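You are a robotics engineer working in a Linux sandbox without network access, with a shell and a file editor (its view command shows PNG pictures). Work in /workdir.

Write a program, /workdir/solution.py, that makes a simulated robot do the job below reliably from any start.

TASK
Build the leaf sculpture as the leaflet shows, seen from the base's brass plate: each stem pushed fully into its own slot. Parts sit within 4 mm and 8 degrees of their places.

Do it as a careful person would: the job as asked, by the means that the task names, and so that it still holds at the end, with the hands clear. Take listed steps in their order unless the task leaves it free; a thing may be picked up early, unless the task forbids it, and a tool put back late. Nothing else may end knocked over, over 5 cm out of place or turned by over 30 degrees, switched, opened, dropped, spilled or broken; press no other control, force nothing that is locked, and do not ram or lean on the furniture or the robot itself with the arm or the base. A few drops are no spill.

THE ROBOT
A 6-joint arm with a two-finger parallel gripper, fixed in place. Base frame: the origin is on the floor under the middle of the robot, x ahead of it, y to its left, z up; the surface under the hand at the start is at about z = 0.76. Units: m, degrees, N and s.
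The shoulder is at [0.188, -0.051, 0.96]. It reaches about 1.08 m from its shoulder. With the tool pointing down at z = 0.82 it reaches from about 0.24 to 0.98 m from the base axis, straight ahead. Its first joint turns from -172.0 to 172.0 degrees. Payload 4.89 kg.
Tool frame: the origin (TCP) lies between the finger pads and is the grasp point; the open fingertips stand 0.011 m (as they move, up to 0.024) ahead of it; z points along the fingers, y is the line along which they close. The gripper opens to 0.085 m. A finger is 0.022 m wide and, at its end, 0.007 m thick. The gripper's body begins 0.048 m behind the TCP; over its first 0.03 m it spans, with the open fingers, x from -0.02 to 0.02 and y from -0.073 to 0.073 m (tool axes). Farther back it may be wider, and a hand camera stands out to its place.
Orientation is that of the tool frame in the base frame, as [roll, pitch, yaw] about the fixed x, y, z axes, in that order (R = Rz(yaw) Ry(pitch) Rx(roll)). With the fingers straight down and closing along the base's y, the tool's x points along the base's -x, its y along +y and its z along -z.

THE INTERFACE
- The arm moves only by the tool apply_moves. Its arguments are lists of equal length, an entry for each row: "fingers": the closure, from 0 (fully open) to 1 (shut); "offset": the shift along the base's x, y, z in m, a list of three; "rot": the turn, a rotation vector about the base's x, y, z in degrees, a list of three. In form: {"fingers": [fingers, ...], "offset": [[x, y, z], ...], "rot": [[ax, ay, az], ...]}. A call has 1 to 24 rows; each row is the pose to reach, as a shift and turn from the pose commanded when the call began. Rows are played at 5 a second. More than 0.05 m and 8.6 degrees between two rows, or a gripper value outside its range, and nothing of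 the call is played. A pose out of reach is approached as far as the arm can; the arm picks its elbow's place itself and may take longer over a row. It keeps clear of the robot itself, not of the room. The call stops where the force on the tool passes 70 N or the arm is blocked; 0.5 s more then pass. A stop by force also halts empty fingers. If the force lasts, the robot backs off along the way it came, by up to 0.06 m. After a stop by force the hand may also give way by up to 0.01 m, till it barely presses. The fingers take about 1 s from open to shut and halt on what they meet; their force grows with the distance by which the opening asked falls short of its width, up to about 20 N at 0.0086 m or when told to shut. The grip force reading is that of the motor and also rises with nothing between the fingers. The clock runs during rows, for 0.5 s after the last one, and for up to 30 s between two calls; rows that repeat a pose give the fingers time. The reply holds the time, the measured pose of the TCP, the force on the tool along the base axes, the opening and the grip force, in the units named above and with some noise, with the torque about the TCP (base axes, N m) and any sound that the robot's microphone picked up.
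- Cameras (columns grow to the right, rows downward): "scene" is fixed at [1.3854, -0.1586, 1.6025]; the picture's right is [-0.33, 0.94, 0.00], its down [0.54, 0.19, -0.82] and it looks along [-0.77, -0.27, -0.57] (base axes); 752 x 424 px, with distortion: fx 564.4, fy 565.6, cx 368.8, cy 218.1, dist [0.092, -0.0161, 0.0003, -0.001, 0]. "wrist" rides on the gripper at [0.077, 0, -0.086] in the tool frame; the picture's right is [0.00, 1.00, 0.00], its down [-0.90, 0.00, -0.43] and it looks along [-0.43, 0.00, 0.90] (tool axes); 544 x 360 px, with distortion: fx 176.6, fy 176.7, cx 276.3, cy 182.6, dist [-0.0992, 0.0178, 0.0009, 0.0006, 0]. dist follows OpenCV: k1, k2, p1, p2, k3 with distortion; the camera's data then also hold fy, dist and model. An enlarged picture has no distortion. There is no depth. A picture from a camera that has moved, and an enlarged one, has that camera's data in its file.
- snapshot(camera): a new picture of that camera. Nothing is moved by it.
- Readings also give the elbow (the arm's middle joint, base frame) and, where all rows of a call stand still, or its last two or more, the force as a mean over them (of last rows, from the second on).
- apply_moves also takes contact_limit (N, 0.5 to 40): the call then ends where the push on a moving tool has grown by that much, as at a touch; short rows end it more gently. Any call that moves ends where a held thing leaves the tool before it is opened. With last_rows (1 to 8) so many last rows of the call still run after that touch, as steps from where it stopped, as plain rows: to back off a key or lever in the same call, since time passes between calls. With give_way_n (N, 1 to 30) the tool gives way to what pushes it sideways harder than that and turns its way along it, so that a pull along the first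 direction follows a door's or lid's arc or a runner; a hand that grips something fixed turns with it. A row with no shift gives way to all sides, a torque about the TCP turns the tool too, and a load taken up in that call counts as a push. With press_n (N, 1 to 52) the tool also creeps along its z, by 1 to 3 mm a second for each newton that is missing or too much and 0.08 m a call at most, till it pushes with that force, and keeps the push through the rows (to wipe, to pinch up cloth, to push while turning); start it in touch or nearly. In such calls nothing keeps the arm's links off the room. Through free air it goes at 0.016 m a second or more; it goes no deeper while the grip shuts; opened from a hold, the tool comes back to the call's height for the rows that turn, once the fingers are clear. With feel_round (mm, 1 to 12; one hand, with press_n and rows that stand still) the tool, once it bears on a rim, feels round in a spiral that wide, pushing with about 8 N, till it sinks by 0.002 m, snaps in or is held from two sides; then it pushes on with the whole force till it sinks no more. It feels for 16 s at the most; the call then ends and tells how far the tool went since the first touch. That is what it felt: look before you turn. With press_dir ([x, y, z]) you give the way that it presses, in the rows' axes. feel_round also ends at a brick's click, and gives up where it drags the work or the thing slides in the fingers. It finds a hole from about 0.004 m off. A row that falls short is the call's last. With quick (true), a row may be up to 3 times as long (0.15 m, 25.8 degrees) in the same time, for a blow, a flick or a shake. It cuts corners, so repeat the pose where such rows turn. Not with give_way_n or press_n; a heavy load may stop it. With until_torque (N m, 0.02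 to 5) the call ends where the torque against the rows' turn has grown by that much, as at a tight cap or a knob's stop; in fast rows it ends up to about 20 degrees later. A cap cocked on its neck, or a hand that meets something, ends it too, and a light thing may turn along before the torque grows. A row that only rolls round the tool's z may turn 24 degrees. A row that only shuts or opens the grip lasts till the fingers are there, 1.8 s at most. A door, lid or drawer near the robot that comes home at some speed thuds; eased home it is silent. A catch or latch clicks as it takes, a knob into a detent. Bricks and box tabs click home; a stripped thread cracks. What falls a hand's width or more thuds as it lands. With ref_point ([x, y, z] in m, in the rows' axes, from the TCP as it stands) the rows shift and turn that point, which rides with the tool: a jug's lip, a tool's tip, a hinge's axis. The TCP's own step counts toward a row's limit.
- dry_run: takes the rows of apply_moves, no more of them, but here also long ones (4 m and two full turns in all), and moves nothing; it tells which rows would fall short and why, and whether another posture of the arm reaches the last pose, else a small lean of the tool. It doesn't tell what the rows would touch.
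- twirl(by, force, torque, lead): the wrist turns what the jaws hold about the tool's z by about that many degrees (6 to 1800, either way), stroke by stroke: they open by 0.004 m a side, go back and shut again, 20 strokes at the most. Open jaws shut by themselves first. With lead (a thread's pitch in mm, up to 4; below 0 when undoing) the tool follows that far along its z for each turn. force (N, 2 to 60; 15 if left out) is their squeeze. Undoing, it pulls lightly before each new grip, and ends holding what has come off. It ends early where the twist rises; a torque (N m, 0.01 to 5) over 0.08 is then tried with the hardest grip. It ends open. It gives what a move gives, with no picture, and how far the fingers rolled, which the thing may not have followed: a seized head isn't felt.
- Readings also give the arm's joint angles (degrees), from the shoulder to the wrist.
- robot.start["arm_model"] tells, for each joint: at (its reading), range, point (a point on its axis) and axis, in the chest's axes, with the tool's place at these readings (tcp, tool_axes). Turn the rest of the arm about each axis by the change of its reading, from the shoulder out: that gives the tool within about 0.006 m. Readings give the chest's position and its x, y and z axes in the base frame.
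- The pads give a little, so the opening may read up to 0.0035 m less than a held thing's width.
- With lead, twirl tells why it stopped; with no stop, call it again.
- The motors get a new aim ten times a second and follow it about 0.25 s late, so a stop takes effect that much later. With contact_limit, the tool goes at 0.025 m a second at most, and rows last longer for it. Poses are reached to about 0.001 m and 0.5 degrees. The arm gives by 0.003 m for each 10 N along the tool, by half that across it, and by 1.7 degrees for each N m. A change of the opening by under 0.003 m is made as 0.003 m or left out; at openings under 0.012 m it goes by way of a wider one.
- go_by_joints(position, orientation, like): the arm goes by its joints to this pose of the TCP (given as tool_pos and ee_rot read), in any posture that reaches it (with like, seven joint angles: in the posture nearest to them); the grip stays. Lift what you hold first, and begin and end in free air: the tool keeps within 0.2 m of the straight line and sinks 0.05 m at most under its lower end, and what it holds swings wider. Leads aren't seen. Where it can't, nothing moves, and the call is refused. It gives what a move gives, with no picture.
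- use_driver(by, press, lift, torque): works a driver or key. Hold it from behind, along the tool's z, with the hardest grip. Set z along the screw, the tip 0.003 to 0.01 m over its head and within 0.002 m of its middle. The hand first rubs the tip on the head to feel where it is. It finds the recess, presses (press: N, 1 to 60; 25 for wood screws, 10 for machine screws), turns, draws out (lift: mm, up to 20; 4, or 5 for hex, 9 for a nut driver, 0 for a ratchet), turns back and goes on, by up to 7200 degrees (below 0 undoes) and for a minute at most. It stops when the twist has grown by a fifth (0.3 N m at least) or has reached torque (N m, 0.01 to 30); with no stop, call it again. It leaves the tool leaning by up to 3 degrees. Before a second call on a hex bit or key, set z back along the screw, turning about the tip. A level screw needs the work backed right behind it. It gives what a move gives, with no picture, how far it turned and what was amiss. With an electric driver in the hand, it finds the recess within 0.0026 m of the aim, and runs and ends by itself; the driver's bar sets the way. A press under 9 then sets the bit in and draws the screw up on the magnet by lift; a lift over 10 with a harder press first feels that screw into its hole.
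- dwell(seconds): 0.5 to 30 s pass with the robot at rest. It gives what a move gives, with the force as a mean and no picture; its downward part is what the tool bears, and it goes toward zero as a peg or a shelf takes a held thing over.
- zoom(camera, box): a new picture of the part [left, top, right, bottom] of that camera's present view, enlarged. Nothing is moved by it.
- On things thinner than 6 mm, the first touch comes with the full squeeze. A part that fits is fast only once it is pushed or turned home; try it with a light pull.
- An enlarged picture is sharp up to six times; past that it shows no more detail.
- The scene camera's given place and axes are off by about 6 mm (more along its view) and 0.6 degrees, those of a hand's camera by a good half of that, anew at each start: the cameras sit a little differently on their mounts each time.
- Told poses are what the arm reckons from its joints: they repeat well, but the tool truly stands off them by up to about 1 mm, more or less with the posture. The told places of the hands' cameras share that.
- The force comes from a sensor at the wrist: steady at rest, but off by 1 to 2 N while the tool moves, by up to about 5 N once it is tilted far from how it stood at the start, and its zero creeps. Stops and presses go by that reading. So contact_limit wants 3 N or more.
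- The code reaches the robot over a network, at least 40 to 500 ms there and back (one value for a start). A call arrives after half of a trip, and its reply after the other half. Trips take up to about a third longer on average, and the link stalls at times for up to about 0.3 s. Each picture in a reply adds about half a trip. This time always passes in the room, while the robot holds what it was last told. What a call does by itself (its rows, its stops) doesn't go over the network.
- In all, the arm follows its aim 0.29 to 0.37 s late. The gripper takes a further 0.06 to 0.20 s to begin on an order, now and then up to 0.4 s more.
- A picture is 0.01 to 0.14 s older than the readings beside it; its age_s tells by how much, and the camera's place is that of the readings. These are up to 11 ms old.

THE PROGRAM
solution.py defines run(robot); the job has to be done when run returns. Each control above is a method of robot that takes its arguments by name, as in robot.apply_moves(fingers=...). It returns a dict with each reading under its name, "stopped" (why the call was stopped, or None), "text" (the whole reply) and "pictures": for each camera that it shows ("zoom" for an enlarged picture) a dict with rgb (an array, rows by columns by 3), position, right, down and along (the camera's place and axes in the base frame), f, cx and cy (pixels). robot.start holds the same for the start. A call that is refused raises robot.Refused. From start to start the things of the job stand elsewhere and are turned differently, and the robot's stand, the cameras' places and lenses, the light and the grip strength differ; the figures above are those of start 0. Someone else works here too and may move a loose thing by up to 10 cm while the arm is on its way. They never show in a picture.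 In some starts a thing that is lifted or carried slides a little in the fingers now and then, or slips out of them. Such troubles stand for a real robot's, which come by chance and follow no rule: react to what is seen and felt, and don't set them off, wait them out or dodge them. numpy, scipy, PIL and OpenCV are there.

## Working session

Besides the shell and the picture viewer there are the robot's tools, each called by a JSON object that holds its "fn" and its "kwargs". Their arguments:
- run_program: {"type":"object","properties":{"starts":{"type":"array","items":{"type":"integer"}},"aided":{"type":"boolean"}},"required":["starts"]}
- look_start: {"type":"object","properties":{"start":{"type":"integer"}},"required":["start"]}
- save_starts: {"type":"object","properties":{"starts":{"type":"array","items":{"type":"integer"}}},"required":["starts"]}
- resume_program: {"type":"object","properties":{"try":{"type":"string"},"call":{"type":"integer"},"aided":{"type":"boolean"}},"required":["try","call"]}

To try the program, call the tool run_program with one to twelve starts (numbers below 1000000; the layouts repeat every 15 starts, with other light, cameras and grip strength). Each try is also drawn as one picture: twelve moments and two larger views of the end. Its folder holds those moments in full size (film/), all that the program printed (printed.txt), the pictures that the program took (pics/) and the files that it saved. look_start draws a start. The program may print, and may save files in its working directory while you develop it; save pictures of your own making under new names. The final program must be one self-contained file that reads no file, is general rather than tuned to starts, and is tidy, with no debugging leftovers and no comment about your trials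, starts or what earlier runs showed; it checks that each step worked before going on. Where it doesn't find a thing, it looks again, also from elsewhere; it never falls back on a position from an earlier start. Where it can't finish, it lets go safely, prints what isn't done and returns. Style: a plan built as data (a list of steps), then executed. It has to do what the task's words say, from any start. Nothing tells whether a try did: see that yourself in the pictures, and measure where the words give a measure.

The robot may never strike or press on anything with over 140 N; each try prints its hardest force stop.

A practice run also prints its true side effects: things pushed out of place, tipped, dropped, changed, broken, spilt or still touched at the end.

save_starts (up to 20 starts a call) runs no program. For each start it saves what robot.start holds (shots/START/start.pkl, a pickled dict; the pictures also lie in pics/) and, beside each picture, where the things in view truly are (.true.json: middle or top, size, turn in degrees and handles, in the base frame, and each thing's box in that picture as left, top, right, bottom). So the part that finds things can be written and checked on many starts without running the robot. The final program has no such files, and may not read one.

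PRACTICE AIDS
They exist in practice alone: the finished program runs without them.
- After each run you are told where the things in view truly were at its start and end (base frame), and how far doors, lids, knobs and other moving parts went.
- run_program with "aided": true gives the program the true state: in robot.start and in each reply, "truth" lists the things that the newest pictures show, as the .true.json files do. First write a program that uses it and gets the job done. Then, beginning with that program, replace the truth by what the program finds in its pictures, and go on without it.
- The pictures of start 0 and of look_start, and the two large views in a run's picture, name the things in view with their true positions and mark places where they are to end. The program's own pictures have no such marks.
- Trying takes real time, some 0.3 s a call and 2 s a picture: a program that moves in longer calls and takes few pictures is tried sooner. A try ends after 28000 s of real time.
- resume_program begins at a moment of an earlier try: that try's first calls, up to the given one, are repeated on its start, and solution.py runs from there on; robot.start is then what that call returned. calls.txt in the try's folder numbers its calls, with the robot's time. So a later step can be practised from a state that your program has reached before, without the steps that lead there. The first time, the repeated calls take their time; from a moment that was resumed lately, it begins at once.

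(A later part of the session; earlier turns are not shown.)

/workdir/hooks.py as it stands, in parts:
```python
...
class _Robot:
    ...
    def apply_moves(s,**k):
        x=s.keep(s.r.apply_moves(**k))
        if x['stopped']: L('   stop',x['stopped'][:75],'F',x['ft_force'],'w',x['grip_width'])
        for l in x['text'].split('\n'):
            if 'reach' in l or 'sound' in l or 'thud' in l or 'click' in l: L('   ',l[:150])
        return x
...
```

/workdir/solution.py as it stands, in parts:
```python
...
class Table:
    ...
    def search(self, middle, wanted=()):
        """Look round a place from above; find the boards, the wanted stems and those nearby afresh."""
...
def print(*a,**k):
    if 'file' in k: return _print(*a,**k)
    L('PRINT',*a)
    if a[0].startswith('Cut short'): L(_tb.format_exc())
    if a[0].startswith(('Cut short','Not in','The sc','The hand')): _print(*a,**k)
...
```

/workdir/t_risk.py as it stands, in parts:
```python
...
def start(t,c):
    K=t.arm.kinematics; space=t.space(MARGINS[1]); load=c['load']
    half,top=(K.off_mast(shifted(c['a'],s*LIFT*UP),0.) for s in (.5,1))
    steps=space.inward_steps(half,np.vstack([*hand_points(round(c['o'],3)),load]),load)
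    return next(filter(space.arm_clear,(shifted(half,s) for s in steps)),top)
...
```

```bash
cd /workdir; cp final_v2.py solution.py; grep -n "MOVE\|stop\|TAKE\|INSERT" runs/040_start210/log.txt | cut -c1-190 | head -90; python3 - <<'EOF'
import re,glob,numpy as np
F=[]
for f in sorted(glob.glob('/workdir/runs/0[2-4]*/log.txt')):
    for l in open(f):
        m=re.search(r"stop (.*) F \[(.*?)\]",l)
        if m: F.append((np.linalg.norm([float(x) for x in m[2].split(',')]),f.split('/')[-2],l.strip()[:170]))
F.sort(reverse=True); print(len(F))
for f in F[:12]: print('%.0f'%f[0],*f[1:])
import collections
print(collections.Counter(re.sub(r'[-\d.]+','#',f[2].split('stop')[1])[:50] for f in F).most_common(10))
EOF
```

```text
16:  98   75.0 MOVE short green ('shank', 1, 2, 55, 1) G m 0.0008 -> SLOT [0.139, -0.506, 0.776] cpu 3.2
18: 105  124.1    stop stopped in row 12: the force on the tool changed by as much as was asked; t F [2.6, -1.5, 0.7] w 0.0137
26: 122  147.4    stop stopped in row 8: the force on the tool changed by as much as was asked; th F [0.7, 1.5, -0.8] w 0.0061
31: 130  157.5    stop stopped in row 11: the force on the tool changed by as much as was asked; t F [0.4, 1.5, -0.3] w 0.0061
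37: 137  162.1 MOVE short black ('shank', 1, 4, 45, 1) G m 0.0008 -> hole [0.469, -0.467, 0.768] cpu 1.7
47: 161  207.2    stop stopped in row 12: the force on the tool changed by as much as was asked; t F [1.1, 1.6, -0.1] w 0.0061
53: 168  211.8 MOVE short black ('leaf', 3, 3, 70, 1)  m 0.004 -> SLOT [0.028, -0.557, 0.776] cpu 0.2
63: 190  245.0    stop stopped in row 12: the force on the tool changed by as much as was asked; t F [0.3, 0.0, 0.5] w 0.004
69: 196  249.0 MOVE tall black ('shank', 5, 3, 0, 1) G m 0.004 -> lay [0.1, -0.622, 0.768] cpu 3.5
76: 211  282.8    stop stopped in row 11: the force on the tool changed by as much as was asked; t F [-0.1, 0.6, 0.0] w 0.0058
80: 217  287.6 MOVE short gold ('collar', 1, 2, 0, 1) G m 0.004 -> lay [0.249, -0.585, 0.768] cpu 1.6
82: 220  294.5 MOVE short gold ('collar', 1, 2, 0, 1) G m 0.004 -> lay [0.249, -0.585, 0.768] cpu 2.0
84: 225  304.5    stop stopped in row 13: the force on the tool changed by as much as was asked; t F [0.2, -0.2, 0.7] w 0.0299
89: 233  322.7    stop stopped in row 11: the force on the tool changed by as much as was asked; t F [-0.1, 0.1, -0.2] w 0.018
93: 238  327.5 MOVE short gold ('shank', 1, 2, 55, 1) G m 0.004 -> SLOT [-0.128, -0.595, 0.776] cpu 0.2
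95: 244  339.6    stop stopped in row 12: the force on the tool changed by as much as was asked; t F [1.5, 0.9, -0.4] w 0.018
104: 263  379.9    stop stopped in row 11: the force on the tool changed by as much as was asked; t F [-0.7, -1.3, 2.2] w 0.0061
110: 270  384.6 MOVE medium green ('shank', 2, 2, 45, 1) G m 0.004 -> hole [0.47, -0.467, 0.768] cpu 3.0
112: 278  413.9    stop stopped in row 13: the force on the tool changed by as much as was asked; t F [-2.0, 0.0, 1.9] w 0.018
121: 298  446.1    stop stopped in row 10: the force on the tool changed by as much as was asked; t F [-0.6, -1.0, 1.8] w 0.0061
127: 305  450.9 MOVE medium green ('shank', 3, 3, 45, 1)  m 0.004 -> SLOT [-0.049, -0.576, 0.776] cpu 1.3
136: 330  494.4    stop stopped in row 7: the force on the tool changed by as much as was asked; th F [2.3, -1.4, -0.5] w 0.0061
140: 337  501.8    stop stopped in row 8: the force on the tool changed by as much as was asked; th F [1.8, -2.0, 0.7] w 0.0061
142: 338  504.9    stop stopped in row 12: the force on the tool changed by as much as was asked; t F [1.7, -1.3, 0.8] w 0.0061
148: 345  509.6 MOVE medium black ('shank', 2, 2, 35, 1) G m 0.004 -> hole [0.47, -0.467, 0.768] cpu 6.7
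150: 351  533.8    stop stopped in row 13: the force on the tool changed by as much as was asked; t F [-1.4, 1.4, -0.2] w 0.018
159: 372  562.6    stop stopped in row 11: the force on the tool changed by as much as was asked; t F [0.8, 1.4, -0.8] w 0.0061
165: 379  567.5 MOVE medium black ('shank', 3, 3, 45, 1)  m 0.004 -> SLOT [0.183, -0.52, 0.776] cpu 1.4
175: 406  612.9    stop stopped in row 12: the force on the tool changed by as much as was asked; t F [1.7, -1.0, 1.0] w 0.0061
181: 414  618.5 MOVE medium gold ('shank', 2, 2, 0, 1) G m 0.004 -> lay [0.37, -0.664, 0.767] cpu 3.4
183: 421  641.9    stop stopped in row 11: the force on the tool changed by as much as was asked; t F [-0.8, 0.1, 0.6] w 0.018
191: 436  667.4 MOVE medium gold ('shank', 3, 2, 45, 1) G m 0.004 -> hole [0.47, -0.466, 0.768] cpu 6.0
193: 442  686.6    stop stopped in row 12: the force on the tool changed by as much as was asked; t F [-0.8, 2.3, -0.4] w 0.018
202: 464  721.3    stop stopped in row 11: the force on the tool changed by as much as was asked; t F [-0.7, -1.9, 2.0] w 0.0061
208: 471  726.1 MOVE medium gold ('leaf', 5, 1, 90, 1)  m 0.004 -> SLOT [0.106, -0.539, 0.776] cpu 1.2
218: 495  763.3    stop stopped in row 12: the force on the tool changed by as much as was asked; t F [0.7, 0.2, 0.3] w 0.004
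224: 501  767.3 MOVE tall black ('leaf', 6, 3, 45, 1)  m 0.004 -> SLOT [-0.094, -0.562, 0.776] cpu 1.7
233: 526  815.1    stop stopped in row 7: the force on the tool changed by as much as was asked; th F [1.8, -1.0, 0.4] w 0.004
238: 535  826.5    stop stopped in row 12: the force on the tool changed by as much as was asked; t F [1.7, -1.0, 0.9] w 0.004
244: 543  831.5 MOVE tall gold ('flange', 0.009, 3, 0, -1) G m 0.004 -> lay [0.212, -0.629, 0.768] cpu 11.5
246: 550  863.7    stop stopped in row 13: the force on the tool changed by as much as was asked; t F [-0.1, 0.3, 0.3] w 0.0158
251: 561  898.9    stop stopped in row 11: the force on the tool changed by as much as was asked; t F [-0.2, 0.2, 0.6] w 0.004
255: 566  903.5 MOVE tall gold ('shank', 4, 3, 45, 1)  m 0.004 -> SLOT [-0.017, -0.544, 0.776] cpu 3.0
272: 610  977.5    stop stopped in row 12: the force on the tool changed by as much as was asked; t F [2.3, -1.1, 0.5] w 0.0061
278: 619  982.7 MOVE tall gold ('shank', 4, 3, 55, 1)  m 0.004 -> SLOT [-0.016, -0.544, 0.776] cpu 4.2
288: 645 1028.3    stop stopped in row 11: the force on the tool changed by as much as was asked; t F [1.5, -1.3, 0.9] w 0.0061
294: 654 1033.8 MOVE tall green ('shank', 2, 2, 0, 1) G m 0.004 -> lay [0.18, -0.602, 0.767] cpu 9.3
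303: 675 1086.4 MOVE tall green ('shank', 3, 2, 45, 1) G m 0.004 -> hole [0.47, -0.467, 0.768] cpu 9.9
305: 682 1108.2    stop stopped in row 13: the force on the tool changed by as much as was asked; t F [2.4, -1.3, 1.2] w 0.018
314: 703 1137.2    stop stopped in row 11: the force on the tool changed by as much as was asked; t F [-0.2, -1.6, 1.6] w 0.0061
320: 712 1142.6 MOVE tall green ('leaf', 6, 1, 90, 1)  m 0.004 -> SLOT [0.061, -0.525, 0.776] cpu 4.6
329: 735 1185.2    stop stopped in row 8: the force on the tool changed by as much as was asked; th F [0.6, 0.2, 0.1] w 0.004
334: 744 1196.1    stop stopped in row 11: the force on the tool changed by as much as was asked; t F [0.7, 0.7, 1.0] w 0.004
1522
16 024_start45 607  968.7    stop stopped in row 1: the force on the tool passed its limit at 70 N (the readi F [0.9, 8.4, 13.3] w 0.0061
8 029_start90 427  685.3    stop stopped in row 11: the force on the tool changed by as much as was asked; t F [-2.2, 6.5, 4.8] w 0.0061
7 029_start90 491  782.1    stop stopped in row 11: the force on the tool changed by as much as was asked; t F [-2.3, 5.6, 4.1] w 0.0061
7 032_start133 192  251.9    stop stopped in row 10: the force on the tool changed by as much as was asked; t F [0.3, 1.6, 6.8] w 0.0
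7 029_start90 599  976.4    stop stopped in row 13: the force on the tool changed by as much as was asked; t F [-1.9, 5.2, 3.8] w 0.0179
6 026_start78 690 1173.4    stop stopped in row 7: the force on the tool passed its limit at 106 N (the read F [0.1, -2.7, 5.8] w 0.0136
6 024_start49 173  237.3    stop stopped in row 1: the force on the tool changed by as much as was asked; th F [2.1, 3.5, 4.6] w 0.006
6 028_start89 413  613.7    stop stopped in row 13: the force on the tool changed by as much as was asked; t F [-3.8, -0.8, 4.7] w 0.018
6 028_start89 581  905.2    stop stopped in row 12: the force on the tool changed by as much as was asked; t F [-4.0, -0.8, 4.5] w 0.0188
6 029_start90 771 1273.4    stop stopped in row 13: the force on the tool changed by as much as was asked; t F [-0.5, 3.8, 4.6] w 0.0179
6 024_start49 170  230.0    stop stopped in row 3: the force on the tool passed its limit at 70 N (the readi F [4.4, 1.6, 3.6] w 0.006
6 028_start89 172  236.6    stop stopped in row 13: the force on the tool changed by as much as was asked; t F [-3.4, -0.7, 4.7] w 0.018
[(' ', 1522)]
```

```bash
cd /workdir; grep -H "passed its limit" runs/*/log.txt | cut -c1-200; sed -n 222,292p runs/040_start210/log.txt | cut -c1-200
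```

```text
runs/024_start45/log.txt: 606  968.0    stop stopped in row 2: the force on the tool passed its limit at 70 N (the readi F [-4.2, -3.3, -1.7] w 0.0061
runs/024_start45/log.txt: 606  968.0 ROUND short green ('shank', 1, 2, 55, 1) [-3.0, 0.0] True d0 -0.9 d 15.3 off [-1.5, -1.9] F [-4.2, -3.3, -1.7] stopped in row 2: the force on the tool passed its l
runs/024_start45/log.txt: 607  968.7    stop stopped in row 1: the force on the tool passed its limit at 70 N (the readi F [0.9, 8.4, 13.3] w 0.0061
runs/024_start45/log.txt: 607  968.7 PRINT short green stem: stopped in row 1: the force on the tool passed its limit at 70 N (the readings are from after the stop); the commanded pose is now the meas
runs/024_start49/log.txt: 170  230.0    stop stopped in row 3: the force on the tool passed its limit at 70 N (the readi F [4.4, 1.6, 3.6] w 0.006
runs/024_start49/log.txt: 170  230.0 PRINT short green stem: stopped in row 3: the force on the tool passed its limit at 70 N (the readings are from after the stop); the commanded pose is now the meas
runs/024_start49/log.txt: 171  233.6    stop stopped in row 8: the force on the tool passed its limit at 70 N (the readi F [4.0, 1.2, -0.3] w 0.006
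runs/024_start49/log.txt: 171  233.6 PRINT short green stem: stopped in row 8: the force on the tool passed its limit at 70 N (the readings are from after the stop); the commanded pose is now the meas
runs/026_start78/log.txt: 687 1150.7    stop stopped in row 10: the force on the tool passed its limit at 72 N (the read F [0.3, -0.7, 2.0] w 0.0119
runs/026_start78/log.txt: 687 1150.7 PRINT tall gold stem: stopped in row 10: the force on the tool passed its limit at 72 N (the readings are from after the stop); the commanded pose is now the measu
runs/026_start78/log.txt: 688 1159.1    stop stopped in row 17: the force on the tool passed its limit at 109 N (the rea F [0.0, 0.4, 4.8] w 0.0136
runs/026_start78/log.txt: 688 1159.1 PRINT tall gold stem: stopped in row 17: the force on the tool passed its limit at 109 N (the readings are from after the stop); the commanded pose is now the meas
runs/026_start78/log.txt: 689 1167.3    stop stopped in row 17: the force on the tool passed its limit at 80 N (the read F [-0.6, -0.4, 3.3] w 0.0139
runs/026_start78/log.txt: 689 1167.3 PRINT tall gold stem: stopped in row 17: the force on the tool passed its limit at 80 N (the readings are from after the stop); the commanded pose is now the measu
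runs/026_start78/log.txt: 690 1173.4    stop stopped in row 7: the force on the tool passed its limit at 106 N (the read F [0.1, -2.7, 5.8] w 0.0136
runs/026_start78/log.txt: 690 1173.4 PRINT tall gold stem: stopped in row 7: the force on the tool passed its limit at 106 N (the readings are from after the stop); the commanded pose is now the measu
 498  765.5    grip 0.016 -> 0.0158 0.1
 501  767.3    fit medium gold rest True q0.64/0.64 n1 views [0.37, 0.83] foot [-0.0, 0.7, -0.4] rot [0.2, -1.0, 0.5] err[-1.2, 0.3, -0.4] tilt 1/0
 501  767.3 MOVE tall black ('leaf', 6, 3, 45, 1)  m 0.004 -> SLOT [-0.094, -0.562, 0.776] cpu 1.7
 505  780.2    fit tall black rest True q0.83/0.83 n1 views [0.8, 0.83] foot [0.0, 0.0, -1.1] rot [-0.1, -0.1, -0.2] err[-1.5, 0.2, -0.4] tilt 87/86
 507  785.7    feel False short of far [-0.3, 0.7, -0.2] low z 9.2 F [1.9, -1.2, 0.4]
 508  787.3    grip 0.0 -> 0.004 38.8
 512  789.1    fit tall black held True q0.85/0.86 n2 views [0.79, 0.83] foot [-0.9, 0.3, -0.7] rot [0.3, 0.2, -3.0] err[-1.6, -0.2, -1.0] tilt 86/86
 519  806.6    reg 0.92 moved [-0.1, -0.0] views [[-0.2, 0.5, 0.1], [0.2, -0.5, -0.0]] err[-0.6, 0.1] yaw 13.6/14.0
 519  806.6    fit tall black held True q0.89/0.92 n2 views [0.83, 0.87] foot [-1.6, 0.4, 0.1] rot [0.3, 0.4, 2.4] err[-1.5, 0.3, -1.1] tilt 0/0
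 524  810.0    reg 0.86 moved [-0.2, 0.0] views [[-0.1, 0.4, 0.1], [0.1, -0.5, 0.2]] err[-0.8, 0.1] yaw 13.6/14.0
 524  810.0    fit tall black held True q0.91/0.91 n2 views [0.8, 0.94] foot [-2.0, 0.2, 0.4] rot [0.2, 0.6, 1.6] err[-1.9, 0.2, -0.2] tilt 0/0
 526  815.1    stop stopped in row 7: the force on the tool changed by as much as was asked; th F [1.8, -1.0, 0.4] w 0.004
 526  815.1    feel True short of far [-0.1, 0.4, 2.6] low z 174.5 F [1.8, -1.0, 0.4]
 532  817.6    reg 0.86 moved [-0.1, -0.2] views [[-0.1, 0.5, 0.1], [0.1, -0.5, 0.1]] err[-0.8, -0.1] yaw 13.6/14.0
 532  817.6    fit tall black held True q0.89/0.89 n2 views [0.78, 0.93] foot [-2.3, 0.3, 0.3] rot [0.2, 0.7, 1.6] err[-2.0, 0.0, -1.0] tilt 0/1
 534  823.2    feel False short of far [-0.7, -0.2, 0.2] low z 172.2 F [1.8, -1.2, -0.7]
 535  826.5    stop stopped in row 12: the force on the tool changed by as much as was asked; t F [1.7, -1.0, 0.9] w 0.004
 535  826.5    feel True short of far [-0.1, 0.0, 5.6] low z 158.6 F [1.7, -1.0, 0.9]
 539  826.5    reg 0.72 moved [-0.0, 0.0] views [[-0.1, 0.5, 0.0], [0.1, -0.5, 0.2]] err[-0.9, -0.1] yaw 13.6/14.0
 539  826.5    fit tall black held True q0.95/0.95 n2 views [0.85, 0.93] foot [-1.6, 0.5, -0.3] rot [0.3, 0.4, 1.7] err[-1.5, 0.2, -1.4] tilt 0/0
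 540  829.7    grip 0.016 -> 0.0158 0.0
 543  831.5    fit tall black rest True q0.91/0.91 n1 views [0.84, 0.96] foot [0.2, 0.3, -0.6] rot [0.1, -1.9, -1.5] err[-4.2, -0.3, -1.1] tilt 2/0
 543  831.5 MOVE tall gold ('flange', 0.009, 3, 0, -1) G m 0.004 -> lay [0.212, -0.629, 0.768] cpu 11.5
 548  858.0    fit tall gold rest True q0.46/0.46 n1 views [0.36, 0.57] foot [0.4, -0.5, -0.5] rot [-0.1, 0.1, -0.6] err[0.0, 0.4, 0.3] tilt 86/86
 550  863.7    stop stopped in row 13: the force on the tool changed by as much as was asked; t F [-0.1, 0.3, 0.3] w 0.0158
 550  863.7    feel True short of far [-0.3, -0.3, 2.6] low z 14.2 F [-0.1, 0.3, 0.3]
 552  866.6    grip 0.0 -> 0.004 39.2
 556  868.4    fit tall gold held True q0.75/0.75 n2 views [0.57, 0.93] foot [1.1, 0.3, -0.7] rot [-0.1, -1.9, -0.1] err[-0.6, 0.4, 1.1] tilt 88/88
 560  895.9    lower [0.222, -0.613, 0.799]
 561  898.9    stop stopped in row 11: the force on the tool changed by as much as was asked; t F [-0.2, 0.2, 0.6] w 0.004
 561  898.9    feel True short of far [-0.3, -0.6, 2.4] low z 14.2 F [-0.2, 0.2, 0.6]
 563  901.7    grip 0.016 -> 0.0158 0.1
 566  903.5    fit tall gold rest True q0.79/0.79 n1 views [0.87, 0.65] foot [0.1, -0.1, 0.3] rot [0.4, -0.4, -0.6] err[-0.1, -0.0, -0.5] tilt 87/86
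 566  903.5 MOVE tall gold ('shank', 4, 3, 45, 1)  m 0.004 -> SLOT [-0.017, -0.544, 0.776] cpu 3.0
 572  918.4    fit tall gold rest True q0.76/0.76 n1 views [0.86, 0.11] foot [0.1, 0.6, 0.1] rot [-0.0, 0.2, 0.9] err[0.4, -0.6, -0.1] tilt 86/86
 574  924.2    feel False short of far [-0.1, -0.3, 0.4] low z 7.2 F [1.9, -0.6, -0.5]
 575  926.0    SHIFTED tall gold leaf stem [1.0, -1.0, 0.0] yaw -150.0 -133.0 since 574
 575  926.0    grip 0.0 -> 0.0061 41.0
 579  927.9    fit tall gold held True q0.62/0.65 n2 views [0.59, 0.25] foot [-1.0, 0.8, -0.2] rot [0.4, 0.4, 0.8] err[0.2, 0.4, 0.1] tilt 86/86
 586  945.0    reg 0.90 moved [-0.2, 0.0] views [[-0.1, 0.5, 0.1], [0.2, -0.5, 0.1]] err[-1.0, -0.0] yaw 13.6/14.0
 586  945.0    fit tall gold held True q0.79/0.79 n2 views [0.75, 0.68] foot [-0.8, 0.4, 0.0] rot [0.1, 0.3, 1.4] err[-0.5, -0.1, 0.3] tilt 1/1
 591  948.3    reg 0.86 moved [0.3, 0.0] views [[-0.3, 0.5, 0.2], [0.2, -0.5, 0.1]] err[-0.7, 0.0] yaw 13.6/14.0
 591  948.3    fit tall gold held True q0.80/0.80 n2 views [0.79, 0.69] foot [-0.7, 0.4, -0.2] rot [0.1, 0.2, 2.6] err[-0.8, -0.5, -0.6] tilt 0/0
 591  948.3 PRINT tall gold stem: held so, it leaves no room for the hand
 596  951.8    fit tall gold held True q0.71/0.73 n2 views [0.56, 0.72] foot [-1.8, -0.0, -0.8] rot [-0.1, 0.5, 7.4] err[-1.8, -0.7, -0.8] tilt 0/0
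 602  965.5    reg 0.97 moved [-0.2, -0.0] views [[-0.1, 0.3, -0.3], [0.1, -0.2, -0.0]] err[-0.5, 0.3] yaw -0.1/180.0
 602  965.5    fit tall gold held True q0.85/0.85 n2 views [0.74, 0.85] foot [-0.2, 0.1, 0.2] rot [-0.1, 0.0, 2.4] err[-0.5, 0.4, 0.3] tilt 1/1
 607  968.9    reg 0.94 moved [0.2, -0.0] views [[-0.2, 0.3, -0.3], [0.2, -0.3, -0.0]] err[-0.3, 0.3] yaw -0.0/180.0
 607  968.9    fit tall gold held True q0.84/0.84 n2 views [0.75, 0.84] foot [-0.4, 0.2, -0.1] rot [-0.1, 0.0, 2.0] err[-1.0, -0.4, 0.7] tilt 0/0
 609  974.4    feel False short of far [-0.2, 0.5, -0.2] low z 114.2 F [1.9, -1.4, -0.7]
 610  977.5    stop stopped in row 12: the force on the tool changed by as much as was asked; t F [2.3, -1.1, 0.5] w 0.0061
 610  977.5    feel True short of far [0.6, -0.9, 6.3] low z 101.7 F [2.3, -1.1, 0.5]
 614  977.5    reg 0.81 moved [-0.1, -0.1] views [[-0.1, 0.3, -0.3], [0.2, -0.3, 0.0]] err[-0.4, 0.2] yaw -0.0/180.0
 614  977.5    fit tall gold held True q0.83/0.83 n2 views [0.69, 0.83] foot [-0.7, 0.9, -0.3] rot [0.3, 0.2, 2.6] err[-0.7, -0.5, -0.4] tilt 0/0
 615  980.9    grip 0.018 -> 0.018 0.0
 619  982.7    fit tall gold rest True q0.68/0.68 n1 views [0.52, 0.84] foot [0.3, -0.5, -0.5] rot [0.3, -0.5, 0.6] err[-1.8, 0.3, -1.0] tilt 1/0
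 619  982.7 MOVE tall gold ('shank', 4, 3, 55, 1)  m 0.004 -> SLOT [-0.016, -0.544, 0.776] cpu 4.2
 624  995.7    fit tall gold rest True q0.76/0.76 n1 views [0.64, 0.84] foot [0.0, -0.1, -0.3] rot [-0.0, -0.0, 0.0] err[-1.9, 0.3, -1.3] tilt 1/0
 626 1001.6    feel False short of far [-0.2, 0.8, 0.5] low z 83.2 F [1.8, -0.9, -0.2]
 627 1003.2    grip 0.0 -> 0.0061 40.9
 631 1005.1    fit tall gold held True q0.90/0.90 n2 views [0.68, 0.91] foot [-0.6, 0.2, 0.1] rot [-0.1, 0.1, 0.6] err[-2.0, -0.5, -0.0] tilt 0/0
 637 1016.6    reg 0.90 moved [-0.0, 0.1] views [[-0.2, 0.5, 0.2], [0.2, -0.5, 0.2]] err[-0.8, 0.1] yaw 13.6/14.0
 637 1016.6    fit tall gold held True q0.77/0.77 n2 views [0.68, 0.66] foot [-0.3, 0.6, 1.1] rot [0.0, 0.2, 1.9] err[-2.2, -0.7, -0.3] tilt 0/1
 642 1019.9    reg 0.86 moved [0.2, -0.1] views [[-0.3, 0.6, 0.1], [0.2, -0.5, 0.1]] err[-0.6, 0.0] yaw 13.6/14.0
 642 1019.9    fit tall gold held True q0.74/0.75 n2 views [0.71, 0.62] foot [-0.7, 0.9, 0.1] rot [0.3, 0.4, 1.4] err[-1.1, -0.8, -0.7] tilt 0/0
 644 1025.3    feel False short of far [-0.1, -0.1, 1.2] low z 106.2 F [0.2, -1.0, 0.8]
 645 1028.3    stop stopped in row 11: the force on the tool changed by as much as was asked; t F [1.5, -1.3, 0.9] w 0.0061
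 645 1028.3    feel True short of far [0.3, -0.2, 5.4] low z 91.4 F [1.5, -1.3, 0.9]
 649 1028.3    reg 0.73 moved [-0.1, 0.0] views [[-0.2, 0.4, 0.1], [0.2, -0.5, 0.0]] err[-0.7, 0.1] yaw 13.6/14.0
 649 1028.3    fit tall gold held True q0.74/0.74 n2 views [0.59, 0.7] foot [-1.9, 1.4, 0.1] rot [0.6, 1.0, -1.0] err[-2.1, -0.9, -1.1] tilt 0/1
 650 1031.8    grip 0.018 -> 0.018 0.0
```

```bash
cd /workdir; cat > solution.py <<'EOF'
def run(robot):
    print(robot.start["text"][:900])
EOF
```

```text
(no output)
```

{"fn": "resume_program", "kwargs": {"try": "039_start210", "call": 543}}

```text
start 210: the program ran to its end; ended at 868 s after 0 calls; force stops 1, the hardest at 70 N; side effects: leaf tall black is still touched; picture: runs/041_start210/film.png
truly, at the start (base frame, m): sculpture base middle [0.026, -0.546, 0.776], turned 14.0 degrees; short gold leaf stem middle [0.693, -0.625, 0.765], turned 80.0 degrees; short green leaf stem middle [0.44, -0.404, 0.765], turned 90.0 degrees; short black leaf stem middle [0.611, -0.663, 0.765], turned -95.0 degrees; medium gold leaf stem middle [0.719, -0.506, 0.765], turned -135.0 degrees; medium green leaf stem middle [0.369, -0.531, 0.765], turned 136.0 degrees; medium black leaf stem middle [0.658, -0.42, 0.765], turned -113.0 degrees; tall gold leaf stem middle [0.559, -0.757, 0.774], turned 89.0 degrees; tall green leaf stem middle [0.438, -0.695, 0.765], turned 20.0 degrees; tall black leaf stem middle [0.678, -0.625, 0.774], turned 107.0 degrees; sculpture leaflet middle [0.198, -0.78, 0.893], turned 171.0 degrees; teaspoon middle [-0.19, -0.74, 0.767], turned 80.0 degrees; right table drawer middle [-0.15, -0.56, 0.65], slid to 0.0 (shut 0.0, open 0.33)
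truly, at the end (base frame, m): sculpture base middle [0.026, -0.546, 0.776], turned 14.0 degrees; short gold leaf stem middle [-0.127, -0.596, 0.826], turned -167.0 degrees; short green leaf stem middle [0.139, -0.506, 0.826], turned 13.0 degrees; short black leaf stem middle [0.029, -0.558, 0.826], turned -169.0 degrees; medium gold leaf stem middle [0.106, -0.539, 0.848], turned 13.0 degrees; medium green leaf stem middle [-0.049, -0.577, 0.848], turned 11.0 degrees; medium black leaf stem middle [0.184, -0.52, 0.848], turned -169.0 degrees; tall gold leaf stem middle [0.559, -0.757, 0.774], turned 89.0 degrees; tall green leaf stem middle [0.438, -0.695, 0.765], turned 20.0 degrees; tall black leaf stem middle [-0.091, -0.563, 0.887], turned 12.0 degrees; teaspoon middle [-0.19, -0.74, 0.767], turned 80.0 degrees; right table drawer middle [-0.15, -0.56, 0.65], slid to 0.0 (shut 0.0, open 0.33); mug middle [-0.31, -0.75, 0.807], turned 150.0 degrees; sculpture leaflet middle [0.198, -0.78, 0.893], turned 171.0 degrees; milk jug middle [-0.18, -0.94, 0.81], turned -180.0 degrees; tumbler middle [-0.03, -0.97, 0.806], turned 180.0 degrees
truly, parts that move: right table drawer slides from 0 (shut) to 330 (open) mm: 0 at the start, 0 to 0 on the way, 0 at the end; remote power key slides from 0 (shut) to 2 (open) mm: -0 at the start, -0 to -0 on the way, -0 at the end; remote channel key slides from 0 (shut) to 2 (open) mm: -0 at the start, -0 to -0 on the way, -0 at the end; left table drawer slides from 0 (shut) to 330 (open) mm: 0 at the start, 0 to 0 on the way, 0 at the end
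clock: 867.4
tool_pos: [-0.076, -0.5599, 0.9606]
ee_rot: [179.8, 44.1, 11.7]
ft_force: [1.9, -1.1, 0.7]
wrist_torque: [0.21, 0.22, -0.11]
grip_width: 0.004
grip_force: 39.5
joint angles: [-101.6, 17.6, 0.0, 115.4, 154.3, 129.6, 58.8]
elbow: [0.0408, -0.127, 1.365]
joints allow a turn about the tool's z of: [110.0, -230.0]
chest position: [0.0, -0.0001, 0.96]
chest axes: [[1.0, 0.0, -0.0001], [0.0, 1.0, 0.0], [0.0001, 0.0, 1.0]]
stops so far: 1, the hardest at 70 N
stopped in row 3: the force on the tool changed by as much as was asked; the commanded pose now lies on the row's line, as far along as the tool got
```

```bash
cd /workdir; cp solution.py probe_text.py; cp final_v2.py solution.py
```

```text
(no output)
```

```bash
cd /workdir; grep -n "^TENON\|TENON =" src/*.py; cat > solution.py <<'EOF'
def brief(r):
    print([l for l in r["text"].split("\n") if l.startswith(("tool_pos", "stop", "ft_"))])
def run(robot):
    brief(robot.start)
    n = 9
    r = robot.apply_moves(fingers=[1.0] * n, offset=[[0, 0, -0.0015 * (k + 1)] for k in range(n)], rot=[[0, 0, 0]] * n, contact_limit=12)
    brief(r)
EOF
```

```text
src/f_stems.py:7:TENON, COLLAR_TOP, SHANK_RADIUS, LEAF = 0.016, 0.020, 0.003, 0.056
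```

{"fn": "resume_program", "kwargs": {"try": "039_start210", "call": 542}}

```text
start 210: the program ran to its end; ended at 868 s after 1 calls; force stops 1, the hardest at 70 N; side effects: leaf tall black is still touched; picture: runs/042_start210/film.png
truly, at the start (base frame, m): sculpture base middle [0.026, -0.546, 0.776], turned 14.0 degrees; short gold leaf stem middle [0.693, -0.625, 0.765], turned 80.0 degrees; short green leaf stem middle [0.44, -0.404, 0.765], turned 90.0 degrees; short black leaf stem middle [0.611, -0.663, 0.765], turned -95.0 degrees; medium gold leaf stem middle [0.719, -0.506, 0.765], turned -135.0 degrees; medium green leaf stem middle [0.369, -0.531, 0.765], turned 136.0 degrees; medium black leaf stem middle [0.658, -0.42, 0.765], turned -113.0 degrees; tall gold leaf stem middle [0.559, -0.757, 0.774], turned 89.0 degrees; tall green leaf stem middle [0.438, -0.695, 0.765], turned 20.0 degrees; tall black leaf stem middle [0.678, -0.625, 0.774], turned 107.0 degrees; sculpture leaflet middle [0.198, -0.78, 0.893], turned 171.0 degrees; teaspoon middle [-0.19, -0.74, 0.767], turned 80.0 degrees; right table drawer middle [-0.15, -0.56, 0.65], slid to 0.0 (shut 0.0, open 0.33)
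truly, at the end (base frame, m): sculpture base middle [0.026, -0.546, 0.776], turned 14.0 degrees; short gold leaf stem middle [-0.127, -0.596, 0.826], turned -167.0 degrees; short green leaf stem middle [0.139, -0.506, 0.826], turned 13.0 degrees; short black leaf stem middle [0.029, -0.558, 0.826], turned -169.0 degrees; medium gold leaf stem middle [0.106, -0.539, 0.848], turned 13.0 degrees; medium green leaf stem middle [-0.049, -0.577, 0.848], turned 11.0 degrees; medium black leaf stem middle [0.184, -0.52, 0.848], turned -169.0 degrees; tall gold leaf stem middle [0.559, -0.757, 0.774], turned 89.0 degrees; tall green leaf stem middle [0.438, -0.695, 0.765], turned 20.0 degrees; tall black leaf stem middle [-0.091, -0.563, 0.887], turned 12.0 degrees; teaspoon middle [-0.19, -0.74, 0.767], turned 80.0 degrees; right table drawer middle [-0.15, -0.56, 0.65], slid to 0.0 (shut 0.0, open 0.33); mug middle [-0.31, -0.75, 0.807], turned 150.0 degrees; sculpture leaflet middle [0.198, -0.78, 0.893], turned 171.0 degrees; milk jug middle [-0.18, -0.94, 0.81], turned -180.0 degrees; tumbler middle [-0.03, -0.97, 0.806], turned 180.0 degrees
truly, parts that move: right table drawer slides from 0 (shut) to 330 (open) mm: 0 at the start, 0 to 0 on the way, 0 at the end; remote power key slides from 0 (shut) to 2 (open) mm: -0 at the start, -0 to -0 on the way, -0 at the end; remote channel key slides from 0 (shut) to 2 (open) mm: -0 at the start, -0 to -0 on the way, -0 at the end; left table drawer slides from 0 (shut) to 330 (open) mm: 0 at the start, 0 to 0 on the way, 0 at the end
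['tool_pos: [-0.0761, -0.5599, 0.9607]', 'ft_force: [2.0, -1.2, 0.7]', 'stops so far: 1, the hardest at 70 N', "stopped in row 8: the force on the tool changed by as much as was asked; the commanded pose now lies on the row's line, as far along as the tool got"]
['tool_pos: [-0.0756, -0.5598, 0.9607]', 'ft_force: [2.4, -0.8, 0.9]', 'stops so far: 1, the hardest at 70 N', "stopped in row 6: the force on the tool changed by as much as was asked; the commanded pose now lies on the row's line, as far along as the tool got"]
```

```bash
cd /workdir; cp solution.py probe_push.py; cp final_v2.py solution.py
```

```text
(no output)
```

```bash
cd /workdir; cat > probe_text.py <<'EOF'
def run(robot):
    print([l for l in robot.start["text"].split("\n") if l.startswith(("tool_pos", "stop", "ft_", "grip_w", "ee_"))])
EOF
cp probe_text.py solution.py
```

```text
(no output)
```

{"fn": "resume_program", "kwargs": {"try": "039_start210", "call": 233}}

```text
start 210: the program ran to its end; ended at 332 s after 0 calls; force stops 1, the hardest at 70 N; side effects: leaf tall black is still touched; picture: runs/043_start210/film.png
truly, at the start (base frame, m): sculpture base middle [0.026, -0.546, 0.776], turned 14.0 degrees; short gold leaf stem middle [0.693, -0.625, 0.765], turned 80.0 degrees; short green leaf stem middle [0.44, -0.404, 0.765], turned 90.0 degrees; short black leaf stem middle [0.611, -0.663, 0.765], turned -95.0 degrees; medium gold leaf stem middle [0.719, -0.506, 0.765], turned -135.0 degrees; medium green leaf stem middle [0.369, -0.531, 0.765], turned 136.0 degrees; medium black leaf stem middle [0.658, -0.42, 0.765], turned -113.0 degrees; tall gold leaf stem middle [0.559, -0.757, 0.774], turned 89.0 degrees; tall green leaf stem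 middle [0.438, -0.695, 0.765], turned 20.0 degrees; tall black leaf stem middle [0.678, -0.625, 0.774], turned 107.0 degrees; sculpture leaflet middle [0.198, -0.78, 0.893], turned 171.0 degrees; teaspoon middle [-0.19, -0.74, 0.767], turned 80.0 degrees; right table drawer middle [-0.15, -0.56, 0.65], slid to 0.0 (shut 0.0, open 0.33)
truly, at the end (base frame, m): sculpture base middle [0.026, -0.546, 0.776], turned 14.0 degrees; short gold leaf stem middle [0.693, -0.626, 0.765], turned 80.0 degrees; short green leaf stem middle [0.139, -0.506, 0.826], turned 13.0 degrees; short black leaf stem middle [0.029, -0.558, 0.826], turned -169.0 degrees; medium gold leaf stem middle [0.719, -0.506, 0.765], turned -135.0 degrees; medium green leaf stem middle [0.369, -0.531, 0.765], turned 136.0 degrees; medium black leaf stem middle [0.658, -0.42, 0.765], turned -113.0 degrees; tall gold leaf stem middle [0.559, -0.757, 0.774], turned 89.0 degrees; tall green leaf stem middle [0.438, -0.695, 0.765], turned 20.0 degrees; tall black leaf stem middle [0.678, -0.625, 0.814], turned 131.0 degrees; sponge middle [0.65, -0.75, 0.776]; coaster middle [0.77, -0.77, 0.763], turned -180.0 degrees; remote channel key middle [0.54, -0.734, 0.784], slid to -0.0 (shut 0.0, open 0.002); remote power key middle [0.522, -0.7, 0.784], slid to -0.0 (shut 0.0, open 0.002); remote mute key middle [0.54, -0.758, 0.784], slid to -0.0 (shut 0.0, open 0.002); remote louder key middle [0.52, -0.734, 0.784], slid to -0.0 (shut 0.0, open 0.002)
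truly, parts that move: right table drawer slides from 0 (shut) to 330 (open) mm: 0 at the start, 0 to 0 on the way, 0 at the end; remote power key slides from 0 (shut) to 2 (open) mm: -0 at the start, -0 to -0 on the way, -0 at the end; remote channel key slides from 0 (shut) to 2 (open) mm: -0 at the start, -0 to -0 on the way, -0 at the end; left table drawer slides from 0 (shut) to 330 (open) mm: 0 at the start, 0 to 0 on the way, 0 at the end; remote mute key slides from 0 (shut) to 2 (open) mm: -0 at the start, -0 to -0 on the way, -0 at the end; remote louder key slides from 0 (shut) to 2 (open) mm: -0 at the start, -0 to -0 on the way, -0 at the end
['tool_pos: [0.6847, -0.6468, 0.8323]', 'ee_rot: [-179.0, 3.6, 106.5]', 'ft_force: [-0.2, 0.2, -1.7]', 'grip_width: 0.0058', 'stops so far: 1, the hardest at 70 N']
```

```bash
cd /workdir; cp final_v2.py solution.py
```

```text
(no output)
```

```bash
cd /workdir; cp probe_text.py solution.py
```

```text
(no output)
```

{"fn": "resume_program", "kwargs": {"try": "039_start210", "call": 130}}

```text
start 210: the program ran to its end; ended at 163 s after 0 calls; force stops 0; side effects: leaf short green is still touched; picture: runs/044_start210/film.png
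truly, at the start (base frame, m): sculpture base middle [0.026, -0.546, 0.776], turned 14.0 degrees; short gold leaf stem middle [0.693, -0.625, 0.765], turned 80.0 degrees; short green leaf stem middle [0.44, -0.404, 0.765], turned 90.0 degrees; short black leaf stem middle [0.611, -0.663, 0.765], turned -95.0 degrees; medium gold leaf stem middle [0.719, -0.506, 0.765], turned -135.0 degrees; medium green leaf stem middle [0.369, -0.531, 0.765], turned 136.0 degrees; medium black leaf stem middle [0.658, -0.42, 0.765], turned -113.0 degrees; tall gold leaf stem middle [0.559, -0.757, 0.774], turned 89.0 degrees; tall green leaf stem middle [0.438, -0.695, 0.765], turned 20.0 degrees; tall black leaf stem middle [0.678, -0.625, 0.774], turned 107.0 degrees; sculpture leaflet middle [0.198, -0.78, 0.893], turned 171.0 degrees; teaspoon middle [-0.19, -0.74, 0.767], turned 80.0 degrees; right table drawer middle [-0.15, -0.56, 0.65], slid to 0.0 (shut 0.0, open 0.33)
truly, at the end (base frame, m): sculpture base middle [0.026, -0.546, 0.776], turned 14.0 degrees; short gold leaf stem middle [0.693, -0.625, 0.765], turned 80.0 degrees; short green leaf stem middle [0.139, -0.506, 0.826], turned 13.0 degrees; short black leaf stem middle [0.611, -0.663, 0.765], turned -95.0 degrees; medium gold leaf stem middle [0.719, -0.506, 0.765], turned -135.0 degrees; medium green leaf stem middle [0.369, -0.531, 0.765], turned 136.0 degrees; medium black leaf stem middle [0.658, -0.42, 0.765], turned -113.0 degrees; tall gold leaf stem middle [0.559, -0.757, 0.774], turned 89.0 degrees; tall green leaf stem middle [0.438, -0.695, 0.765], turned 20.0 degrees; tall black leaf stem middle [0.678, -0.625, 0.774], turned 107.0 degrees; sculpture leaflet middle [0.198, -0.78, 0.893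], turned 171.0 degrees; right table drawer middle [-0.15, -0.56, 0.65], slid to 0.0 (shut 0.0, open 0.33); leaf packing block middle [0.535, -0.532, 0.772], turned 180.0 degrees; teaspoon middle [-0.19, -0.74, 0.767], turned 80.0 degrees; remote power key middle [0.522, -0.7, 0.784], slid to -0.0 (shut 0.0, open 0.002); left table drawer middle [0.55, -0.56, 0.65], slid to 0.0 (shut 0.0, open 0.33)
truly, parts that move: right table drawer slides from 0 (shut) to 330 (open) mm: 0 at the start, 0 to 0 on the way, 0 at the end; remote power key slides from 0 (shut) to 2 (open) mm: -0 at the start, -0 to -0 on the way, -0 at the end; remote channel key slides from 0 (shut) to 2 (open) mm: -0 at the start, -0 to -0 on the way, -0 at the end; left table drawer slides from 0 (shut) to 330 (open) mm: 0 at the start, 0 to 0 on the way, 0 at the end
['tool_pos: [0.1405, -0.4861, 0.8199]', 'ee_rot: [-179.4, 35.7, 87.2]', 'ft_force: [0.6, 1.0, 0.2]', 'grip_width: 0.0061', "stopped in row 10: the force on the tool changed by as much as was asked; the commanded pose now lies on the row's line, as far along as the tool got"]
```

```bash
cd /workdir; cp final_v2.py solution.py; sed -n 16,66p runs/040_start210/log.txt | cut -c1-180
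```

```text
  98   75.0 MOVE short green ('shank', 1, 2, 55, 1) G m 0.0008 -> SLOT [0.139, -0.506, 0.776] cpu 3.2
 103  118.3    fit short green rest True q0.77/0.77 n1 views [0.74, 0.0] foot [0.6, -0.5, 1.2] rot [-0.0, -0.2, -4.3] err[0.8, -0.2, -0.1] tilt 93/93
 105  124.1    stop stopped in row 12: the force on the tool changed by as much as was asked; t F [2.6, -1.5, 0.7] w 0.0137
 105  124.1    feel True short of far [0.6, 0.4, 2.1] low z -0.5 F [2.6, -1.5, 0.7]
 107  127.0    grip 0.0 -> 0.0061 41.6
 110  128.8    fit short green held True q0.80/0.80 n2 views [0.58, 0.0] foot [0.1, -0.1, -0.3] rot [-0.0, -0.1, -1.4] err[0.3, -0.1, 0.7] tilt 93/93
 116  139.4    reg 0.95 moved [0.4, 0.1] views [[-0.2, 0.3, -0.2], [0.1, -0.3, 0.0]] err[-0.5, 0.4] yaw 13.6/14.0
 116  139.4    fit short green held True q0.90/0.90 n2 views [0.59, 0.86] foot [-0.0, -0.4, -0.1] rot [-0.2, 0.0, 6.2] err[-0.2, 0.4, 0.8] tilt 0/0
 120  142.5    reg 0.89 moved [-0.1, -0.1] views [[-0.1, 0.4, 0.1], [0.2, -0.3, -0.0]] err[-0.6, 0.3] yaw 13.6/14.0
 120  142.5    fit short green held True q0.91/0.91 n2 views [0.58, 0.85] foot [-0.1, -0.8, 0.2] rot [-0.2, 0.0, 6.6] err[-0.4, 0.4, 0.2] tilt 0/0
 122  147.4    stop stopped in row 8: the force on the tool changed by as much as was asked; th F [0.7, 1.5, -0.8] w 0.0061
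 122  147.4    feel True short of far [0.4, -0.0, 2.7] low z 49.2 F [0.7, 1.5, -0.8]
 127  149.8    reg 0.90 moved [-0.0, 0.1] views [[-0.1, 0.3, -0.2], [0.1, -0.3, 0.1]] err[-0.7, 0.4] yaw 13.6/14.0
 127  149.8    fit short green held True q0.93/0.93 n2 views [0.58, 0.87] foot [-0.1, -0.9, -0.1] rot [-0.5, 0.1, 6.7] err[0.2, 0.9, 0.6] tilt 0/0
 129  154.6    feel False short of far [-0.1, 0.2, 0.2] low z 46.8 F [1.2, 1.5, -1.4]
 130  157.5    stop stopped in row 11: the force on the tool changed by as much as was asked; t F [0.4, 1.5, -0.3] w 0.0061
 130  157.5    feel True short of far [0.2, 0.2, 6.4] low z 34.1 F [0.4, 1.5, -0.3]
 133  157.5    reg 0.86 moved [-0.0, -0.0] views [[-0.1, 0.3, -0.1], [0.1, -0.3, -0.0]] err[-0.7, 0.4] yaw 13.6/14.0
 133  157.5    fit short green held True q0.90/0.90 n2 views [0.0, 0.82] foot [-0.0, -1.9, 0.3] rot [-1.6, 0.2, 6.7] err[0.4, 0.5, 0.6] tilt 0/0
 134  160.1    grip 0.018 -> 0.018 0.0
 137  162.1    fit short green rest True q0.86/0.86 n1 views [0.77, 0.87] foot [-0.3, -0.3, 0.4] rot [-0.1, 0.1, 0.4] err[0.3, 0.5, -0.1] tilt 0/0
 137  162.1 MOVE short black ('shank', 1, 4, 45, 1) G m 0.0008 -> hole [0.469, -0.467, 0.768] cpu 1.7
 142  176.0    fit short black rest True q0.65/0.65 n1 views [0.72, 0.55] foot [-0.0, 1.3, -0.5] rot [0.2, -0.1, -1.4] err[-0.3, 0.4, 0.6] tilt 92/93
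 144  181.6    feel False short of far [0.0, -0.7, 0.7] low z -0.4 F [-1.8, 1.7, 0.7]
 145  183.2    grip 0.0 -> 0.0061 41.2
 148  185.0    fit short black held True q0.80/0.80 n2 views [0.63, 0.75] foot [0.3, -0.4, 0.6] rot [0.5, -0.2, 1.6] err[-0.6, 0.2, 0.5] tilt 93/93
 154  196.4    reg 0.93 moved [0.3, 0.1] views [[-0.2, 0.2, -0.4], [0.2, -0.2, -0.0]] err[-0.3, 0.3] yaw -0.0/180.0
 154  196.4    fit short black held True q0.88/0.88 n2 views [0.56, 0.79] foot [-0.1, 0.0, 0.5] rot [0.5, 0.2, 6.6] err[-0.8, 0.1, 0.8] tilt 1/0
 158  199.2    reg 0.90 moved [-0.0, -0.0] views [[-0.1, 0.2, -0.6], [0.1, -0.2, -0.1]] err[-0.3, 0.3] yaw -0.0/180.0
 158  199.2    fit short black held True q0.71/0.71 n2 views [0.43, 0.6] foot [-0.4, -0.1, 0.2] rot [0.6, 0.3, 6.7] err[-0.4, -0.3, -0.2] tilt 0/0
 160  204.1    feel False short of far [-0.1, 0.2, -0.6] low z 38.4 F [0.8, 1.2, -1.3]
 161  207.2    stop stopped in row 12: the force on the tool changed by as much as was asked; t F [1.1, 1.6, -0.1] w 0.0061
 161  207.2    feel True short of far [-0.1, -0.2, 6.0] low z 26.1 F [1.1, 1.6, -0.1]
 164  207.2    reg 0.80 moved [-0.1, 0.1] views [[-0.1, 0.1, -0.5], [0.1, -0.1, -0.1]] err[-0.4, 0.5] yaw -0.0/180.0
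 164  207.2    fit short black held True q0.85/0.85 n2 views [0.0, 0.71] foot [-0.1, 0.2, 0.3] rot [0.9, -0.0, 6.5] err[-0.4, 0.3, -0.2] tilt 0/0
 165  210.0    grip 0.018 -> 0.018 0.0
 168  211.8    fit short black rest True q0.75/0.75 n1 views [0.51, 0.9] foot [-0.2, 0.3, 0.3] rot [0.0, 0.5, 0.2] err[-0.2, 0.8, -0.2] tilt 0/0
 168  211.8 MOVE short black ('leaf', 3, 3, 70, 1)  m 0.004 -> SLOT [0.028, -0.557, 0.776] cpu 0.2
 172  219.1    fit short black rest True q0.94/0.94 n1 views [0.87, 0.88] foot [0.4, -0.5, -1.0] rot [0.2, -1.3, -0.4] err[-0.9, 0.1, -1.2] tilt 1/0
 174  224.6    feel False short of far [-0.0, 0.2, 0.4] low z 69.2 F [0.9, -0.2, 0.7]
 175  226.2    grip 0.0 -> 0.004 39.1
 178  228.0    fit short black held True q0.80/0.82 n2 views [0.75, 0.72] foot [-1.6, -0.1, -0.2] rot [-0.1, 0.7, 0.8] err[-2.1, -0.8, -1.1] tilt 0/0
 183  234.3    reg 0.94 moved [-0.1, -0.3] views [[-0.1, 0.4, 0.3], [0.1, -0.4, 0.1]] err[-0.8, 0.1] yaw 13.6/14.0
 183  234.3    fit short black held True q0.91/0.91 n2 views [0.72, 0.91] foot [-0.9, 0.4, 0.7] rot [0.2, 0.3, 1.9] err[-2.6, -0.7, -0.8] tilt 1/0
 187  236.9    reg 0.96 moved [0.0, -0.1] views [[-0.2, 0.4, 0.2], [0.2, -0.4, 0.1]] err[-0.8, 0.0] yaw 13.6/14.0
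 187  236.9    fit short black held True q0.90/0.90 n2 views [0.84, 0.82] foot [-0.8, 0.6, -0.1] rot [0.5, 0.1, 2.0] err[-2.1, -0.6, -0.8] tilt 0/1
 189  241.9    feel False short of far [-0.8, -0.4, 0.4] low z 91.5 F [-1.0, -0.5, -0.1]
 190  245.0    stop stopped in row 12: the force on the tool changed by as much as was asked; t F [0.3, 0.0, 0.5] w 0.004
 190  245.0    feel True short of far [-0.5, -0.7, 5.5] low z 77.5 F [0.3, 0.0, 0.5]
 192  245.0    reg 0.88 moved [-0.3, -0.2] views [[-0.1, 0.5, 0.1], [0.1, -0.5, 0.2]] err[-1.1, -0.1] yaw 13.6/14.0
 192  245.0    fit short black held True q0.97/0.97 n2 views [0.85, 0.83] foot [-0.3, 0.9, -0.5] rot [0.5, -0.1, 1.5] err[-1.5, -0.0, -1.4] tilt 0/1
```

```bash
cd /workdir; cp probe_text.py solution.py
```

```text
(no output)
```

{"fn": "resume_program", "kwargs": {"try": "039_start210", "call": 209}}

```text
start 210: the program ran to its end; ended at 291 s after 0 calls; force stops 1, the hardest at 70 N; side effects: leaf short black is still touched; picture: runs/045_start210/film.png
truly, at the start (base frame, m): sculpture base middle [0.026, -0.546, 0.776], turned 14.0 degrees; short gold leaf stem middle [0.693, -0.625, 0.765], turned 80.0 degrees; short green leaf stem middle [0.44, -0.404, 0.765], turned 90.0 degrees; short black leaf stem middle [0.611, -0.663, 0.765], turned -95.0 degrees; medium gold leaf stem middle [0.719, -0.506, 0.765], turned -135.0 degrees; medium green leaf stem middle [0.369, -0.531, 0.765], turned 136.0 degrees; medium black leaf stem middle [0.658, -0.42, 0.765], turned -113.0 degrees; tall gold leaf stem middle [0.559, -0.757, 0.774], turned 89.0 degrees; tall green leaf stem middle [0.438, -0.695, 0.765], turned 20.0 degrees; tall black leaf stem middle [0.678, -0.625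, 0.774], turned 107.0 degrees; sculpture leaflet middle [0.198, -0.78, 0.893], turned 171.0 degrees; teaspoon middle [-0.19, -0.74, 0.767], turned 80.0 degrees; right table drawer middle [-0.15, -0.56, 0.65], slid to 0.0 (shut 0.0, open 0.33)
truly, at the end (base frame, m): sculpture base middle [0.026, -0.546, 0.776], turned 14.0 degrees; short gold leaf stem middle [0.693, -0.625, 0.765], turned 80.0 degrees; short green leaf stem middle [0.139, -0.506, 0.826], turned 13.0 degrees; short black leaf stem middle [0.028, -0.558, 0.841], turned -169.0 degrees; medium gold leaf stem middle [0.719, -0.506, 0.765], turned -135.0 degrees; medium green leaf stem middle [0.369, -0.531, 0.765], turned 136.0 degrees; medium black leaf stem middle [0.658, -0.42, 0.765], turned -113.0 degrees; tall gold leaf stem middle [0.559, -0.757, 0.774], turned 89.0 degrees; tall green leaf stem middle [0.438, -0.695, 0.765], turned 20.0 degrees; tall black leaf stem middle [0.678, -0.625, 0.774], turned 107.0 degrees; sculpture leaflet middle [0.198, -0.78, 0.893], turned 171.0 degrees; right table drawer middle [-0.15, -0.56, 0.65], slid to 0.0 (shut 0.0, open 0.33); teaspoon middle [-0.19, -0.74, 0.767], turned 80.0 degrees; mug middle [-0.31, -0.75, 0.807], turned 150.0 degrees; milk jug middle [-0.18, -0.94, 0.81], turned -180.0 degrees
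truly, parts that move: right table drawer slides from 0 (shut) to 330 (open) mm: 0 at the start, 0 to 0 on the way, 0 at the end; remote power key slides from 0 (shut) to 2 (open) mm: -0 at the start, -0 to -0 on the way, -0 at the end; left table drawer slides from 0 (shut) to 330 (open) mm: 0 at the start, 0 to 0 on the way, 0 at the end; remote channel key slides from 0 (shut) to 2 (open) mm: -0 at the start, -0 to -0 on the way, -0 at the end
['tool_pos: [0.0363, -0.5561, 0.8792]', 'ee_rot: [179.9, 18.7, 11.3]', 'ft_force: [0.5, -0.3, 0.0]', 'grip_width: 0.004', 'stops so far: 1, the hardest at 70 N', "stopped in row 8: the force on the tool changed by as much as was asked; the commanded pose now lies on the row's line, as far along as the tool got"]
```

```bash
cd /workdir; cp final_v2.py solution.py
```

```text
(no output)
```

```bash
cd /workdir; cp probe_text.py solution.py
```

```text
(no output)
```

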